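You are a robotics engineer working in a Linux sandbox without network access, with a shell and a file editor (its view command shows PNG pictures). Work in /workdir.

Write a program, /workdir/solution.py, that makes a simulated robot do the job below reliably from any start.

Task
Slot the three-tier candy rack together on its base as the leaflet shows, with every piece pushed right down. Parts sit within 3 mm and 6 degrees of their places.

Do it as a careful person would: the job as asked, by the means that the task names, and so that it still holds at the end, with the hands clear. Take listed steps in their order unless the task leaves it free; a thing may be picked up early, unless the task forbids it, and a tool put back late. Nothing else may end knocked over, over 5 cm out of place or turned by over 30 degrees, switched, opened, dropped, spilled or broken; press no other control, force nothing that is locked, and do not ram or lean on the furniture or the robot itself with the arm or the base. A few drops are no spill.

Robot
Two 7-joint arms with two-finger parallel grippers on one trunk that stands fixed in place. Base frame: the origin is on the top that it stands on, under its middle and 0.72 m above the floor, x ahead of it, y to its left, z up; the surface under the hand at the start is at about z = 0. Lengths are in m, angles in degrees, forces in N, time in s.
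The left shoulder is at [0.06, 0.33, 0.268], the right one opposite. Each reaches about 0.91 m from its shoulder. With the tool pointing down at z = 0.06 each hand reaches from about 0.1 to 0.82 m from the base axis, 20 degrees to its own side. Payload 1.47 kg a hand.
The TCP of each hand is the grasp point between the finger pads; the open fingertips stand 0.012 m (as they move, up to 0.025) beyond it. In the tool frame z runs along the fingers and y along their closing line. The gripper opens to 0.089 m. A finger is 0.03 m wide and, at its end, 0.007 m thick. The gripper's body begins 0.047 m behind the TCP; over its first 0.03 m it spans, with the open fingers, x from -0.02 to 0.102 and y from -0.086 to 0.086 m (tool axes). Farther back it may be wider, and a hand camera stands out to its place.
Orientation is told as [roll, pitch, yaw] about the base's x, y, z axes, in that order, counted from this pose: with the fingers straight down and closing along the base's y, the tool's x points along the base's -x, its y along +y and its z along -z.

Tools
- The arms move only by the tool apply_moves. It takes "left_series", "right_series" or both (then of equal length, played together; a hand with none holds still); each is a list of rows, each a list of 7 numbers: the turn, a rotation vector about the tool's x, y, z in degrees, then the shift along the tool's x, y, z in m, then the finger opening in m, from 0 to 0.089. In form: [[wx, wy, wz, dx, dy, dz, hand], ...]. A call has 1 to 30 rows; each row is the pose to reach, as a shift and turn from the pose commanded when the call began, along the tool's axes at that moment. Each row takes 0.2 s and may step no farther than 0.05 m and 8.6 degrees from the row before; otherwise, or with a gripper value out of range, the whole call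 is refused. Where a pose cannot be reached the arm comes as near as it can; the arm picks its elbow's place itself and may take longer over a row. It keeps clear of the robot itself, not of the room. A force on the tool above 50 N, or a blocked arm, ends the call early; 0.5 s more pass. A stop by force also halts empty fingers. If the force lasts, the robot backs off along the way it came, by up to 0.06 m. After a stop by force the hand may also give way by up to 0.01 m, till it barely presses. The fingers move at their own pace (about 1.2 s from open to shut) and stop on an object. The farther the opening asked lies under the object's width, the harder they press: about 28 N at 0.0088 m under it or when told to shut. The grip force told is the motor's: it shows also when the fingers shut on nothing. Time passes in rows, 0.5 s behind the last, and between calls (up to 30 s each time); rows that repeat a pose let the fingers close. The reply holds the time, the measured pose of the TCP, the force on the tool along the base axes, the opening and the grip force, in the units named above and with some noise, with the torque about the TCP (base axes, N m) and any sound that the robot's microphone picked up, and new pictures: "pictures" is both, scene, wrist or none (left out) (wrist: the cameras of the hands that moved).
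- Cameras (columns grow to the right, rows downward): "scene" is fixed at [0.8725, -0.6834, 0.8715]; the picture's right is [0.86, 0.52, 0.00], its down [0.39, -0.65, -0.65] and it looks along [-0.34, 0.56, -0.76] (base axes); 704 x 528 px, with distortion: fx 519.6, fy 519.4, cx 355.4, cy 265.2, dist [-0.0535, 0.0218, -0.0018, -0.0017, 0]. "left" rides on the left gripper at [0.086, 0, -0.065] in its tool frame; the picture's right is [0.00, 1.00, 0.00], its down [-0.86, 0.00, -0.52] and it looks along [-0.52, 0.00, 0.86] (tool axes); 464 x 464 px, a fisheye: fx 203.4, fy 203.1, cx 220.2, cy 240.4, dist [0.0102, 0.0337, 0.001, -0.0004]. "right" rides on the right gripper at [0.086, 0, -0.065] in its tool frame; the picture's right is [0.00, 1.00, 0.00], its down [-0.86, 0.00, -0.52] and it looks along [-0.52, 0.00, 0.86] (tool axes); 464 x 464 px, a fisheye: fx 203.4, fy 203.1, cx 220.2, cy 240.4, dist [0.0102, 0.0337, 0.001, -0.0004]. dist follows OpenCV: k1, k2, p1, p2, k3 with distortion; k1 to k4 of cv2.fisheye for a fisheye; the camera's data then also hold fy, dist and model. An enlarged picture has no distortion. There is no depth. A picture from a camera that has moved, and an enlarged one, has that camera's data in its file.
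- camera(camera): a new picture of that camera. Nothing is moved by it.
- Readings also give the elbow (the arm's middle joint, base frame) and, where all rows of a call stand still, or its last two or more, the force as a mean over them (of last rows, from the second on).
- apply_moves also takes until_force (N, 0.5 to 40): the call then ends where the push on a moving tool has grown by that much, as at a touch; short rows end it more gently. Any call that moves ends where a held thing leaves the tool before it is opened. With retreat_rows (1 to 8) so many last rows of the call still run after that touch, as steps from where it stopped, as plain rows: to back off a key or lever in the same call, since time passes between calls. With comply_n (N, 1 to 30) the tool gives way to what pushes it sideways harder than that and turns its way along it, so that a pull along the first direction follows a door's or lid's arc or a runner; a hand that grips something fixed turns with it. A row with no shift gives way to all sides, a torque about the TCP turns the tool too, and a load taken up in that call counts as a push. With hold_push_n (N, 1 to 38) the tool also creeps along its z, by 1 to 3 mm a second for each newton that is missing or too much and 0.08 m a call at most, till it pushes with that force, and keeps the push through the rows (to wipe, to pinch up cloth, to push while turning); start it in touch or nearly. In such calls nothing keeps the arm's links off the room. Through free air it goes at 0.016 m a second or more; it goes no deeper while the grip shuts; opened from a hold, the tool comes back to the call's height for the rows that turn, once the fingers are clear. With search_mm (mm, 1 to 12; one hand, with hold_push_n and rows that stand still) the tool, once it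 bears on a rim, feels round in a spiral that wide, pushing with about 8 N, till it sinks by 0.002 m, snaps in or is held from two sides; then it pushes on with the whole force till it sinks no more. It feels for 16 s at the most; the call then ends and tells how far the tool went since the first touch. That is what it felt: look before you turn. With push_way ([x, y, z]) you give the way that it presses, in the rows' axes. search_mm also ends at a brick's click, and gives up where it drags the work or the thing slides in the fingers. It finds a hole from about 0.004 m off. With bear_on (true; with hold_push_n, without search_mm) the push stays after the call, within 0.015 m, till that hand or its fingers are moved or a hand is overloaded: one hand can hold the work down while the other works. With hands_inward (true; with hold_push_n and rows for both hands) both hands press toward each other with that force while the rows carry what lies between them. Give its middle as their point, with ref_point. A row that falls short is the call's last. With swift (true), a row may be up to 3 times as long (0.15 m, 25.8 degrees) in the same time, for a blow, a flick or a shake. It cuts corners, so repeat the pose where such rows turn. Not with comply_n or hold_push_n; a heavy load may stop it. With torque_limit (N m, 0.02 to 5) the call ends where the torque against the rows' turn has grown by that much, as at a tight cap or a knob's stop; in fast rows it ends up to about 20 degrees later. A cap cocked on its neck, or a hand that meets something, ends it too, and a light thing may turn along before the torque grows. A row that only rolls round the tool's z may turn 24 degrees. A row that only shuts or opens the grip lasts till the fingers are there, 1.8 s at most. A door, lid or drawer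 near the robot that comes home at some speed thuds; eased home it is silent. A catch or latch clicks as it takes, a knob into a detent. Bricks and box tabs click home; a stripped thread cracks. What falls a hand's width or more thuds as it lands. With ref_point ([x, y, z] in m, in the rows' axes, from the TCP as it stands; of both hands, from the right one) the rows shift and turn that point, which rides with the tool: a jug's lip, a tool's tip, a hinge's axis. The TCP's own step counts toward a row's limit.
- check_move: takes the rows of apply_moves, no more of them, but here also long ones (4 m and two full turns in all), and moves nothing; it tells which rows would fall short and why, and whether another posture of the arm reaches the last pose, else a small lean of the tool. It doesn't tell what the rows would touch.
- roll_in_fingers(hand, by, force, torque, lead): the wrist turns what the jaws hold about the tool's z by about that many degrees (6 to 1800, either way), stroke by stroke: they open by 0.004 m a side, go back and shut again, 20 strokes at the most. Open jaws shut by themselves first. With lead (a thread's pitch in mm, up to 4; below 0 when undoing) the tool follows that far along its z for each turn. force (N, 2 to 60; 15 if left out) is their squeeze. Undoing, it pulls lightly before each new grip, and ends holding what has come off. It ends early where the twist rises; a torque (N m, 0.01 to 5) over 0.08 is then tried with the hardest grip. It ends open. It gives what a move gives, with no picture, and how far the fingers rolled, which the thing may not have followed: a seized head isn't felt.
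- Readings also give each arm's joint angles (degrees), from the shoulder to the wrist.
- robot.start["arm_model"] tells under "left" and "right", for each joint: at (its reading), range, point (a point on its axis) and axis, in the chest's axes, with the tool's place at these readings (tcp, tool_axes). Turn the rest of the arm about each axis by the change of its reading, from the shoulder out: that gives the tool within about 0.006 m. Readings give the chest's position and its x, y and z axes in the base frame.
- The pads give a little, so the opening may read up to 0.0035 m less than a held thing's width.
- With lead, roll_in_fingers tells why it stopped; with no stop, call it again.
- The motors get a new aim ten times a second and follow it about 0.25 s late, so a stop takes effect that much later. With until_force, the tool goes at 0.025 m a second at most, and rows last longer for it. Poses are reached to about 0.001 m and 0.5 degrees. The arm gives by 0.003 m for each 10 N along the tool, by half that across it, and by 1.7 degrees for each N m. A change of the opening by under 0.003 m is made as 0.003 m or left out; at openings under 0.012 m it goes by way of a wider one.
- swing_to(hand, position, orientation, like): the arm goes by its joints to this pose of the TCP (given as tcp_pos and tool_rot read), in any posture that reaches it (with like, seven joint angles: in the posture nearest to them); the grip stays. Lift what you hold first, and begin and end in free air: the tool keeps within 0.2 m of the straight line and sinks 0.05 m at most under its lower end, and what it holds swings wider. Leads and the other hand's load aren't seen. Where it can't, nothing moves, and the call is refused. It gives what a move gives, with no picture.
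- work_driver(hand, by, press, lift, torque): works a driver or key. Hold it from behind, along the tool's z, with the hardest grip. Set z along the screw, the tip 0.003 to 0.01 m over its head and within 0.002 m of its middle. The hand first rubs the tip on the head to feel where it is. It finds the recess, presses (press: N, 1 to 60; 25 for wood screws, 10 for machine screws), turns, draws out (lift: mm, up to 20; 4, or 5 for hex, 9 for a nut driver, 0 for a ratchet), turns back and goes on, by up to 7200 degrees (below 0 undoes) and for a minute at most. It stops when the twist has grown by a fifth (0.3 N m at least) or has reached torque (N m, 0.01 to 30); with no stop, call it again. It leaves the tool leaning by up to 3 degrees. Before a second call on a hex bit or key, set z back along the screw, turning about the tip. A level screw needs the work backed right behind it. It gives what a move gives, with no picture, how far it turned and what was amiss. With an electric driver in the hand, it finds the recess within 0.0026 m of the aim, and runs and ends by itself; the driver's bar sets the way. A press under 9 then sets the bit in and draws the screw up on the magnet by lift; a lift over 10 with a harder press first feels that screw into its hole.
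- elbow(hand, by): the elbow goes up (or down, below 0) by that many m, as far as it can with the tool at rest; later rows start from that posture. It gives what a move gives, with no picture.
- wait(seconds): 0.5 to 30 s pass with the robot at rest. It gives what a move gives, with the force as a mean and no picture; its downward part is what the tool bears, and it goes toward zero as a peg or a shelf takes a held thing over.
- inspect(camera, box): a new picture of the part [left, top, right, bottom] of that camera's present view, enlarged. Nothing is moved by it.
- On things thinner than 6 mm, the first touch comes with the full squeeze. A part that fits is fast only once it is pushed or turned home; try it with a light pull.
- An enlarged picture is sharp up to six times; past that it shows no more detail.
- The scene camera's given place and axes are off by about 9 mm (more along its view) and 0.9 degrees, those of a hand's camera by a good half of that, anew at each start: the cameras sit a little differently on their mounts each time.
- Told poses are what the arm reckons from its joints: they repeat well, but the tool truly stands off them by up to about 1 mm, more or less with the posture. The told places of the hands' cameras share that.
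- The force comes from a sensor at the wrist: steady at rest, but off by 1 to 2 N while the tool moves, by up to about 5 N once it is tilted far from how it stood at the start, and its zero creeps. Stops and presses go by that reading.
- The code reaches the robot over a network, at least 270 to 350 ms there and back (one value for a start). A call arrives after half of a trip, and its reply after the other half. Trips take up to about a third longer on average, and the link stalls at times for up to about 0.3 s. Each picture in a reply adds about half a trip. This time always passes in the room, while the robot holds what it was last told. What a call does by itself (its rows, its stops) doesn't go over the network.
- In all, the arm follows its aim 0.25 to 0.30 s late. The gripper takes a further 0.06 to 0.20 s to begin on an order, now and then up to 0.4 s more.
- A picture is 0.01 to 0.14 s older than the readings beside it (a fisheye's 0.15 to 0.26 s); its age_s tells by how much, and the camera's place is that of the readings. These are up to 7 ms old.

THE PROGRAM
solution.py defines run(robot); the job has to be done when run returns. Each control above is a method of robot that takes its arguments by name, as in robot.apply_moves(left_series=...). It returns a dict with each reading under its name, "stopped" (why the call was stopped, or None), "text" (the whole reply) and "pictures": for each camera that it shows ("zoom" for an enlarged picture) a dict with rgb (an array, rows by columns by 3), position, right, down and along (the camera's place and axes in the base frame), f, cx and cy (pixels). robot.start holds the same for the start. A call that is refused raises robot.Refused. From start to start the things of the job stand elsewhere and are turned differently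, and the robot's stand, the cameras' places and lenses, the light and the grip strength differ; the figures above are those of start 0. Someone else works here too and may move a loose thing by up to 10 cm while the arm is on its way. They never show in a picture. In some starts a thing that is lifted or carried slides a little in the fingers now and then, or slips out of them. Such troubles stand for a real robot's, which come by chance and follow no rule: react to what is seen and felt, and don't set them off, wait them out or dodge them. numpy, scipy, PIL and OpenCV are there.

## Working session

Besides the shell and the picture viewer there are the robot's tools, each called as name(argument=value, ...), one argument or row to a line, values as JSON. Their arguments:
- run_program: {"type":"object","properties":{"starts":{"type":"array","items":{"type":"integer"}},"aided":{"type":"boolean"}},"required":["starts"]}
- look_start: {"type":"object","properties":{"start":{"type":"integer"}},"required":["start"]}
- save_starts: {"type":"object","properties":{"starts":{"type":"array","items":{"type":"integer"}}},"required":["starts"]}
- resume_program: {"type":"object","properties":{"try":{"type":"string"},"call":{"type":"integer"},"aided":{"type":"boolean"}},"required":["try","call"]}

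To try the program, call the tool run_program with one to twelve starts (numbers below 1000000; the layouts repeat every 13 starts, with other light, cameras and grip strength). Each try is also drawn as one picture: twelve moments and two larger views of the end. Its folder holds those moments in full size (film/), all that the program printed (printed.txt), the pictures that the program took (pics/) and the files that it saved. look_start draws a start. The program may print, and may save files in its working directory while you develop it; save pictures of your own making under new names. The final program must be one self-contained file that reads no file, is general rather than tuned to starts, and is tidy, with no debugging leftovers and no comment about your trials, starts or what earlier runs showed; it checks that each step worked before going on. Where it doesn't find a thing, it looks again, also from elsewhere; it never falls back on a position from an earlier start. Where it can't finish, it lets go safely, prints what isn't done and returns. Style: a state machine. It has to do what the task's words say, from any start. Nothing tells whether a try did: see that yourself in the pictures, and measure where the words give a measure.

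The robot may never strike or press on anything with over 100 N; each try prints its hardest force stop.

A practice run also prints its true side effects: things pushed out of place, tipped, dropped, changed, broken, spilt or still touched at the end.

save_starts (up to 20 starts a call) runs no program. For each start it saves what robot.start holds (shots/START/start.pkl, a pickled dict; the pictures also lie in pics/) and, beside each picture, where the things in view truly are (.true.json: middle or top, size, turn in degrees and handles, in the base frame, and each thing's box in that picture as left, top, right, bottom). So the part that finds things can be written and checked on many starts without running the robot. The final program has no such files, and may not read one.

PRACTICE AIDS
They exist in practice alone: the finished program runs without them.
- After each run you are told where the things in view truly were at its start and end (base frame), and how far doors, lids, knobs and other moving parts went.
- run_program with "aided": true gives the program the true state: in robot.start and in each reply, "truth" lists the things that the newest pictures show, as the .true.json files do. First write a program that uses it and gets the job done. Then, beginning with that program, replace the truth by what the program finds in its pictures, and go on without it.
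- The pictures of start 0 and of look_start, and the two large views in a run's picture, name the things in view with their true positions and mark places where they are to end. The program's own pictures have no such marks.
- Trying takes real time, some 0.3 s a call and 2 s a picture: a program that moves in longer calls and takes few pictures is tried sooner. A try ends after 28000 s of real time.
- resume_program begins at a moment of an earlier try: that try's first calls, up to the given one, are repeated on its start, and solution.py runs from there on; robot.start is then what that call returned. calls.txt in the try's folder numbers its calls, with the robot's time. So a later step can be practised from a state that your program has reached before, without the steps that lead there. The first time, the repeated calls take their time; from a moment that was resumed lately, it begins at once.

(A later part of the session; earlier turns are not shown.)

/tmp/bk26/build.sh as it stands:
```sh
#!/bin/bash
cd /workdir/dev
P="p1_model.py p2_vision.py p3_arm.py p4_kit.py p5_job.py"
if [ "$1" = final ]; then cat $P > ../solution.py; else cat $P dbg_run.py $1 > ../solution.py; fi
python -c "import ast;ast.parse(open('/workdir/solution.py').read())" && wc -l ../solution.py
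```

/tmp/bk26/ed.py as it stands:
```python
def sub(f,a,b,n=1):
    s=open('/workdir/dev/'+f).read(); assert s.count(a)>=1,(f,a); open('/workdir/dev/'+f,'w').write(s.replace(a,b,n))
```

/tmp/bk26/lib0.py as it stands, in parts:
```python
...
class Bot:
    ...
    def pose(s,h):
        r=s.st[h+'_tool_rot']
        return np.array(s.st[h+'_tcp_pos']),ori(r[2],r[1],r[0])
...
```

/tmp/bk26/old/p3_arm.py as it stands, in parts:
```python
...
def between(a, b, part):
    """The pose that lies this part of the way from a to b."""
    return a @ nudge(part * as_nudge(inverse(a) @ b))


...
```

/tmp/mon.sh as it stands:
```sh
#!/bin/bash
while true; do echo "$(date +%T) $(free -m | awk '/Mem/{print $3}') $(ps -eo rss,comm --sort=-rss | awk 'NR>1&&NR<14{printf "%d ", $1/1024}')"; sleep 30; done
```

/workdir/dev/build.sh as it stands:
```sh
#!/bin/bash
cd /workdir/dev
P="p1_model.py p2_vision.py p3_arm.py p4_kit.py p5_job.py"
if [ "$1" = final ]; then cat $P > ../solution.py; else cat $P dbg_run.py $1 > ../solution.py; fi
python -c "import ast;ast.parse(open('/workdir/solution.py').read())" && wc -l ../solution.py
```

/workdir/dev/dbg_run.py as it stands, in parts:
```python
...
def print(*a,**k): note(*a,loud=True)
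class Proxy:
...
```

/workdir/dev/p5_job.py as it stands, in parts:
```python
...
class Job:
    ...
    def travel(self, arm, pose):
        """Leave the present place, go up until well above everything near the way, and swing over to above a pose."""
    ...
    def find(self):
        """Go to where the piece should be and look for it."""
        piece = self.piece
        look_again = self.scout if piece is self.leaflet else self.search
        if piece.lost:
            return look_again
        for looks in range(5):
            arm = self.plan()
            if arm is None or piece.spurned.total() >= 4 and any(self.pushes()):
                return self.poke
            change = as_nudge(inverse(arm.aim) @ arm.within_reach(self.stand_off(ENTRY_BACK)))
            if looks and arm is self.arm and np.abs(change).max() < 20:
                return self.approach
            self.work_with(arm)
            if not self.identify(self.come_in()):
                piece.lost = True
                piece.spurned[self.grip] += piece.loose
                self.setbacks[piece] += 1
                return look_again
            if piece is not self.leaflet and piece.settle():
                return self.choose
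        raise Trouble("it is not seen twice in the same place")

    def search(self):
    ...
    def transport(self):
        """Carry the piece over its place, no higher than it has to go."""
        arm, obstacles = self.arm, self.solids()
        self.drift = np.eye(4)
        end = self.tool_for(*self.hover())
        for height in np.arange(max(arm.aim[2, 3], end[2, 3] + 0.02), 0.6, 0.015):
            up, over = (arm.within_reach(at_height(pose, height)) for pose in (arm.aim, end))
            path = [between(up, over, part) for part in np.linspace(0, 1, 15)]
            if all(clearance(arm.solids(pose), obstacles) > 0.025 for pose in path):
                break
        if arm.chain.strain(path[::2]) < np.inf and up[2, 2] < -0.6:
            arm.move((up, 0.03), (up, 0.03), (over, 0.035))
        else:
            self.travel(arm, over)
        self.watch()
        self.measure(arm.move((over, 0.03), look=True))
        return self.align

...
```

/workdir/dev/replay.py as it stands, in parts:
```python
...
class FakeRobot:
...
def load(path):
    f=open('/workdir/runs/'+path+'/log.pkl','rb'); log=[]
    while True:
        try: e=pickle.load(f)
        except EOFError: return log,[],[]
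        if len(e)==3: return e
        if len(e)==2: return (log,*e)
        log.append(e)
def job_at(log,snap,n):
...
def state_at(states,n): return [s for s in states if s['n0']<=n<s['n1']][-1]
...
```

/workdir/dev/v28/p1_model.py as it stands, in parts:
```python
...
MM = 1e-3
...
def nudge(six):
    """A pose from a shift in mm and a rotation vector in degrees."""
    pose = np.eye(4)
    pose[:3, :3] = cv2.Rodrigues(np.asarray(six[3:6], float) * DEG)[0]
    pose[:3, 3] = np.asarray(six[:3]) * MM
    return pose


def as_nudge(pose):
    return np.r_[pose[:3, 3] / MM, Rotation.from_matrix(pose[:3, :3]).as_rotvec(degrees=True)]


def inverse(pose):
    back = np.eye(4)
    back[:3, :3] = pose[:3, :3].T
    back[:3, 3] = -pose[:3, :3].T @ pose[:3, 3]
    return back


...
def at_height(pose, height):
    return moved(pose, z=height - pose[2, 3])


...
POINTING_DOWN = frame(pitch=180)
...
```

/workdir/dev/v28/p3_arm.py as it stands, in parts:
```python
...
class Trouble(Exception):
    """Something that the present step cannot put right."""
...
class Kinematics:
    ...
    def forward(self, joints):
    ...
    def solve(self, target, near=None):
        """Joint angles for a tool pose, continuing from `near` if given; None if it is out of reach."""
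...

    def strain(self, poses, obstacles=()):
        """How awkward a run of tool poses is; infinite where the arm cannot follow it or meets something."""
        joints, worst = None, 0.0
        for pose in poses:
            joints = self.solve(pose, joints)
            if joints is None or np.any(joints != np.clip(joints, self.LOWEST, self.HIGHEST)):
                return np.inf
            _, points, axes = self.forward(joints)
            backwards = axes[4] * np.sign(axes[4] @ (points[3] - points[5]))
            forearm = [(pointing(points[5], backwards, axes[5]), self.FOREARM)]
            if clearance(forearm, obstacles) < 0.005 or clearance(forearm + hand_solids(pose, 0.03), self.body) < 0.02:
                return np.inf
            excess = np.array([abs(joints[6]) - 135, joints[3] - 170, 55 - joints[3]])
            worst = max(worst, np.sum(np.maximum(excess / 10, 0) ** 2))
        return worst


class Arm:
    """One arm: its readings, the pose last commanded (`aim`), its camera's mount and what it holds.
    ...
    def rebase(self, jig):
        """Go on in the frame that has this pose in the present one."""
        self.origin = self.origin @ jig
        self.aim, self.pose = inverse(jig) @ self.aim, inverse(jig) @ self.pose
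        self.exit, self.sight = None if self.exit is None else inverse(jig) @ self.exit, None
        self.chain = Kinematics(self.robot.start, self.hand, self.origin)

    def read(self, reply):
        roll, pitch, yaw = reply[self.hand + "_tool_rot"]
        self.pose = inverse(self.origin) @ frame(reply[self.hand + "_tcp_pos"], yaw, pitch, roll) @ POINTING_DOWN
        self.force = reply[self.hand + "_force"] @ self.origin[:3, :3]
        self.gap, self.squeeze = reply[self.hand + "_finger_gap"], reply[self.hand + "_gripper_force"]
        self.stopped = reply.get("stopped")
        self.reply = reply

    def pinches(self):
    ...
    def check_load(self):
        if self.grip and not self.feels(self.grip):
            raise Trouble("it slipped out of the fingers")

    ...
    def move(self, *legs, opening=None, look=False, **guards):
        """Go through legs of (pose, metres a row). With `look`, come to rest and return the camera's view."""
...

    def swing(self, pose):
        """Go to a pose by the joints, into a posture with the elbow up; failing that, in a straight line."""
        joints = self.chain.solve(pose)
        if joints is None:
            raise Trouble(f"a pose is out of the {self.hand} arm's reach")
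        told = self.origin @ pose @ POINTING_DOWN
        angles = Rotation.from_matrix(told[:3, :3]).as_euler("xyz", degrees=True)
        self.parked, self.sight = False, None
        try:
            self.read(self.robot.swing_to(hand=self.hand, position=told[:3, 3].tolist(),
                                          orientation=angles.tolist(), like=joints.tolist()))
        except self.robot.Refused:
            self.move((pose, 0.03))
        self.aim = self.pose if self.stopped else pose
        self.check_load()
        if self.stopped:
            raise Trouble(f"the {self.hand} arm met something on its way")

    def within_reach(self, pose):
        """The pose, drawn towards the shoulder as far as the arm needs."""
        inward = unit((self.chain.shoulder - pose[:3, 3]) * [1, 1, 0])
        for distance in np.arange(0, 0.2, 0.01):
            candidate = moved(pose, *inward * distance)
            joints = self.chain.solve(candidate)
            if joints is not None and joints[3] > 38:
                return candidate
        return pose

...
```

```bash
cd /workdir/dev; grep -h REFUSED ../runs/0[12]*/notes.txt | cut -c1-120 | sort | uniq -c; sed -n 378,388p ../runs/029_start140/calls.txt | cut -c1-220; cat > t72.py <<'E'
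exec(open('replay.py').read())
log,states,ms=load('029_start140')
st=state_at(states,382); job=job_at(log,st['before'],381); arm=job.arm
class R:
    Refused=FakeRobot.Refused
def fake_swing(pose): 
    q=arm.chain.solve(pose); print('target',pose.round(4).tolist(),q.round()); q0=np.array(log[382][3]['left_joint angles'])
    for t in np.linspace(0,1,9): print(t,(q0+t*(q-q0)).round(),arm.chain.forward(q0+t*(q-q0))[0][:3,3]/MM)
    print(arm.origin.round(5).tolist()); raise SystemExit
arm.swing=fake_swing; arm.move=lambda *l,**k: setattr(arm,'aim',l[-1][0])
job.transport()
E
python t72.py
```

```text
     11    REFUSED swing_to find header it found no way there; nothing moved
      1    REFUSED swing_to find leaflet it found no way there; nothing moved
      1    REFUSED swing_to hand_over divider 4 it found no way there; nothing moved
      2    REFUSED swing_to hand_over header it found no way there; nothing moved
      1    REFUSED swing_to memorise divider 1 it found no way there; nothing moved
      1    REFUSED swing_to scout leaflet it found no way there; nothing moved
     16    REFUSED swing_to search header it found no way there; nothing moved
      3    REFUSED swing_to search shelf 2 it found no way there; nothing moved
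      1    REFUSED swing_to transport lip 3 it found no way there; nothing moved
378 965.2 s apply_moves
379 966.6 s apply_moves
380 969.0 s apply_moves
381 972.1 s swing_to
382 973.6 s apply_moves
383 977.4 s apply_moves
384 979.2 s wait
385 980.8 s apply_moves
386 982.5 s apply_moves
387 984.4 s wait
388 986.3 s apply_movesTraceback (most recent call last):
  File "/workdir/dev/t72.py", line 11, in <module>
    job.transport()
    ~~~~~~~~~~~~~^^
  File "/workdir/dev/p5_job.py", line 702, in transport
    self.watch()
    ~~~~~~~~~~^^
  File "/workdir/dev/p5_job.py", line 267, in watch
    self.look_from(idle, eye, goal[:3, 3] + 0.05 * EZ, ALSO_ASKANCE)
    ~~~~~~~~~~~~~~^^^^^^^^^^^^^^^^^^^^^^^^^^^^^^^^^^^^^^^^^^^^^^^^^^
  File "/workdir/dev/p5_job.py", line 244, in look_from
    self.travel(arm, pose)
    ~~~~~~~~~~~^^^^^^^^^^^
  File "/workdir/dev/p5_job.py", line 91, in travel
    arm.swing(end)
    ~~~~~~~~~^^^^^
  File "/workdir/dev/p3_arm.py", line 204, in swing
    self.read(self.robot.swing_to(hand=self.hand, position=told[:3, 3].tolist(),
              ^^^^^^^^^^^^^^^^^^^
AttributeError: 'FakeRobot' object has no attribute 'swing_to'
```

```bash
cd /workdir/dev; cat > t72.py <<'E'
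exec(open('replay.py').read())
log,states,ms=load('029_start140')
st=state_at(states,382); print(st['name'],st['n0'],st['n1']); job=job_at(log,st['before'],381); arm=job.arm; print(arm.hand)
s0=arm.chain.strain
def strain(path,*a):
    j=None
    for p in path:
        j=arm.chain.solve(p,j); print('  ',p[:3,3].round(3),None if j is None else j.round())
    r=s0(path,*a); print('strain',r); return r
arm.chain.strain=strain
def fake_swing(pose): 
    q=arm.chain.solve(pose); print('target',pose.round(4).tolist(),q.round()); q0=np.array(log[382][3]['left_joint angles'])
    for t in np.linspace(0,1,9): print(t,(q0+t*(q-q0)).round(),arm.chain.forward(q0+t*(q-q0))[0][:3,3]/MM)
    print(arm.origin.round(5).tolist()); raise SystemExit
arm.swing=fake_swing; arm.move=lambda *l,**k: setattr(arm,'aim',l[-1][0])
job.watch=lambda: job.travel(arm,arm.aim)
job.transport()
E
python t72.py
```

```text
transport 382 384
left
   [-0.15  0.12  0.32] [ 23. -26.   0. 131.  37.  65. 100.]
   [-0.14  0.11  0.32] [ 22. -15.   0. 120.  37.  73.  75.]
   [-0.12  0.09  0.32] [ 24.  -5.   0. 107.  33.  81.  54.]
   [-0.1   0.07  0.32] [27.  5.  0. 94. 27. 89. 34.]
   [-0.08  0.05  0.32] [30. 14.  0. 80. 21. 95. 15.]
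   [-0.07  0.04  0.32] [34. 21.  0. 69. 13. 98. -6.]
   [-0.05  0.02  0.32] [ 38.  25.   0.  62.   6.  98. -27.]
   [-0.03 -0.    0.32] [ 41.  26.   0.  62.  -0.  92. -49.]
strain 0.0
target [[-0.0, -1.0, 0.0, -0.029], [-1.0, 0.0, 0.0045, -0.0003], [-0.0045, 0.0, -1.0, 0.3461], [0.0, 0.0, 0.0, 1.0]] [ 41.  28.   0.  54.  -0.  98. -49.]
0.0 [  7. -25.  10. 112.  39.  82. 105.] [-154.39  124.69  427.86]
0.125 [ 12. -18.   8. 105.  34.  84.  86.] [-138.65  114.59  429.75]
0.25 [ 16. -11.   7.  98.  29.  86.  66.] [-121.13  103.33  427.5 ]
0.375 [20. -5.  6. 90. 24. 88. 47.] [-102.71   90.48  421.28]
0.5 [24.  2.  5. 83. 19. 90. 28.] [-84.34  75.81 411.42]
0.625 [28.  8.  4. 76. 15. 92.  9.] [-66.96  59.27 398.37]
0.75 [ 32.  15.   2.  69.  10.  94. -11.] [-51.42  40.94 382.7 ]
0.875 [ 37.  22.   1.  61.   5.  96. -30.] [-38.54  21.   365.04]
1.0 [ 41.  28.   0.  54.  -0.  98. -49.] [-29.02  -0.27 346.05]
[[1.0, -0.00261, 4e-05, 0.53593], [0.00261, 0.99999, 0.00193, -0.05561], [-5e-05, -0.00193, 1.0, 0.03055], [0.0, 0.0, 0.0, 1.0]]
```

```bash
cd /workdir/dev; cat > t72.py <<'E'
exec(open('replay.py').read())
log,states,ms=load('029_start140')
st=state_at(states,382); job=job_at(log,st['before'],382); arm=job.arm
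r=log[383][2]['left_series'][-1]; target=arm.pose@nudge([*np.array(r[3:6])/MM,*r[:3]]); print(target.round(4).tolist(), arm.chain.solve(target))
E
python t72.py; python - <<'E'
exec(open('/workdir/dev/ed.py').read())
s=open('/workdir/dev/p3_arm.py').read()
a=s.index('    def swing(self, pose):'); b=s.index('    def within_reach')
new='''    def swing(self, pose, joints=None, halvings=2):
        """Go to a pose by the joints, into a posture with the elbow up; where the robot finds no way, in shorter stages."""
        joints = self.chain.solve(pose) if joints is None else joints
        if joints is None:
            raise Trouble(f"a pose is out of the {self.hand} arm's reach")
        told = self.origin @ pose @ POINTING_DOWN
        angles = Rotation.from_matrix(told[:3, :3]).as_euler("xyz", degrees=True)
        self.parked, self.sight = False, None
        try:
            self.read(self.robot.swing_to(hand=self.hand, position=told[:3, 3].tolist(),
                                          orientation=angles.tolist(), like=joints.tolist()))
        except self.robot.Refused:
            if not halvings:
                return self.move((pose, 0.03))
            halfway = (self.joints + joints) / 2
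            stage = self.chain.forward(halfway)[0]
            self.swing(at_height(stage, max(stage[2, 3], between(self.aim, pose, 0.5)[2, 3])), halfway, halvings - 1)
            return self.swing(pose, joints, halvings - 1)
        self.aim = self.pose if self.stopped else pose
        self.check_load()
        if self.stopped:
            raise Trouble(f"the {self.hand} arm met something on its way")

'''
open('/workdir/dev/p3_arm.py','w').write(s[:a]+new+s[b:])
sub('p3_arm.py','''        self.stopped = reply.get("stopped")
        self.reply = reply
''','''        self.joints = np.array(reply[self.hand + "_joint angles"], float)
        self.stopped, self.reply = reply.get("stopped"), reply
''')
sub('p3_arm.py','''    def strain(self, poses, obstacles=()):
        """How awkward a run of tool poses is; infinite where the arm cannot follow it or meets something."""
        joints, worst = None, 0.0
''','''    def strain(self, poses, obstacles=()):
        """How awkward a run of tool poses is; infinite where the arm cannot follow it or meets something."""
        joints, worst = None, 0.0
''')
sub('p3_arm.py','''    def within_reach(self, pose):''','''    def can_follow(self, path):
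        """Whether the arm can go along these poses from the posture that it is in."""
        return self.chain.strain(path) < np.inf and np.abs(self.chain.solve(path[0]) - self.joints).max() < 60

    def within_reach(self, pose):''')
sub('p5_job.py','if arm.chain.strain(path[::2]) < np.inf and up[2, 2] < -0.6:','if arm.can_follow(path[::2]) and up[2, 2] < -0.6:')
E
cat x1.py | head -20; grep -n "self.reply\|\.reply" p*.py
```

```text
[[-0.0, -1.0, -0.0028, -0.0364], [-1.0, 0.0, 0.0052, 0.0069], [-0.0052, 0.0028, -1.0, 0.3831], [0.0, 0.0, 0.0, 1.0]] [ 40.71  31.38   0.    42.47  -0.03 106.4  -49.14]
drops(lambda rng,job:{'left side':int(rng.integers(14,26))})
halt_when(lambda job:job.pieces[0].done)
LOUD+=['scout']
p3_arm.py:130:        self.stopped, self.reply = reply.get("stopped"), reply
p3_arm.py:192:        self.sight = self.view(self.reply["pictures"][self.hand]) if look else None
```

```bash
cd /workdir/dev; cat > x7.py <<'E'
def run(robot):
    px=Proxy(robot); arm=Arm(px,'left')
    o=np.array([[1.0, -0.00261, 4e-05, 0.53593], [0.00261, 0.99999, 0.00193, -0.05561], [-5e-05, -0.00193, 1.0, 0.03055], [0.0, 0.0, 0.0, 1.0]]); o[:3,:3]=Rotation.from_matrix(o[:3,:3]).as_matrix()
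    arm.rebase(o); arm.opening=0.0
    t=np.array([[-0.0, -1.0, -0.0028, -0.0364], [-1.0, 0.0, 0.0052, 0.0069], [-0.0052, 0.0028, -1.0, 0.3831], [0.0, 0.0, 0.0, 1.0]]); t[:3,:3]=Rotation.from_matrix(t[:3,:3]).as_matrix()
    HOOK[0]=lambda: print_(px.clock)
    print_(arm.joints); arm.swing(t); print_(arm.joints, as_nudge(inverse(t)@arm.pose), arm.gap)
E
./build.sh x7.py
```

```text
2245 ../solution.py
```

resume_program(
  try="029_start140",
  call=382,
  aided=true,
)

```text
start 140: the program ran to its end; ended at 979 s after 3 calls; force stops 0; side effects: candy lip3 is still touched; picture: runs/030_start140/film.png
truly, at the start (base frame, m): stepped rack side middle [0.457, -0.355, 0.083], turned 90.0 degrees; stepped rack side middle [0.405, -0.355, 0.083], turned 90.0 degrees; slotted rack shelf middle [0.656, 0.245, 0.029], turned 90.0 degrees; slotted rack shelf middle [0.486, 0.245, 0.029], turned 90.0 degrees; slotted rack shelf middle [0.571, 0.245, 0.029], turned 90.0 degrees; rack lip middle [0.665, -0.355, 0.052], turned 90.0 degrees; rack lip middle [0.613, -0.355, 0.052], turned 90.0 degrees; rack lip middle [0.561, -0.355, 0.052], turned 90.0 degrees; rack header middle [0.509, -0.355, 0.07], turned 90.0 degrees; lane divider middle [0.405, 0.153, 0.033], turned 180.0 degrees; lane divider middle [0.405, 0.199, 0.033], turned 180.0 degrees; lane divider middle [0.405, 0.245, 0.033], turned 180.0 degrees; lane divider middle [0.405, 0.291, 0.033], turned 180.0 degrees; lane divider middle [0.405, 0.337, 0.033], turned 180.0 degrees; candy rack leaflet middle [0.244, 0.24, 0.133], turned 91.0 degrees; candy rack base middle [0.535, -0.055, 0.022], turned 90.0 degrees
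truly, at the end (base frame, m): stepped rack side middle [0.535, -0.155, 0.084], turned 180.0 degrees; stepped rack side middle [0.535, 0.045, 0.084], turned 180.0 degrees; slotted rack shelf middle [0.535, -0.056, 0.109], turned 90.0 degrees; slotted rack shelf middle [0.597, -0.056, 0.084], turned 90.0 degrees; slotted rack shelf middle [0.473, -0.056, 0.134], turned 90.0 degrees; rack lip middle [0.628, -0.056, 0.067], turned 90.0 degrees; rack lip middle [0.566, -0.055, 0.092], turned 90.0 degrees; rack lip middle [0.499, -0.047, 0.363], turned -90.0 degrees; rack header middle [0.509, -0.355, 0.07], turned 90.0 degrees; lane divider middle [0.405, 0.153, 0.033], turned 180.0 degrees; lane divider middle [0.405, 0.199, 0.033], turned 180.0 degrees; lane divider middle [0.405, 0.245, 0.033], turned 180.0 degrees; lane divider middle [0.405, 0.291, 0.033], turned 180.0 degrees; lane divider middle [0.405, 0.337, 0.033], turned 180.0 degrees; orange t-shirt middle [0.233, -0.578, 0.044], its own corners (two of the hem, then the upper outer ends) [[0.327, -0.57, 0.003], [0.223, -0.596, 0.002], [0.314, -0.449, 0.012], [0.302, -0.637, 0.001]], the middle of its top edge [0.123, -0.546, 0.005], 12% lying open; candy rack base middle [0.535, -0.055, 0.022], turned 90.0 degrees
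[  7.4 -24.7   9.6 112.2  38.9  82.4 104.9]
   REFUSED swing_to  it found no way there; nothing moved
976.5
979.2
[ 40.4  31.5   0.6  42.2  -0.3 106.6 -49.2] [-0.6 -0.2  0.1 -0.  -0.   0.1] 0.0061
```

```bash
cd /workdir/dev; python - <<'E'
exec(open('ed.py').read())
sub('p5_job.py','''        for looks in range(5):
''','''        for looks in range(3):
''')
sub('p5_job.py','''            if looks and arm is self.arm and np.abs(change).max() < 20:
                return self.approach
''','''            if looks and arm is self.arm and np.abs(change).max() < 20:
                break
''')
sub('p5_job.py','''        raise Trouble("it is not seen twice in the same place")
''','''        return self.approach
''')
E
./build.sh; (nohup /tmp/mon.sh > /tmp/mon.log 2>&1 &) ; sleep 1; cat /tmp/mon.log
```

```text
2238 ../solution.py
02:27:28 412 20 14 4 3 3 3 3 3 3 2 1 0 
```

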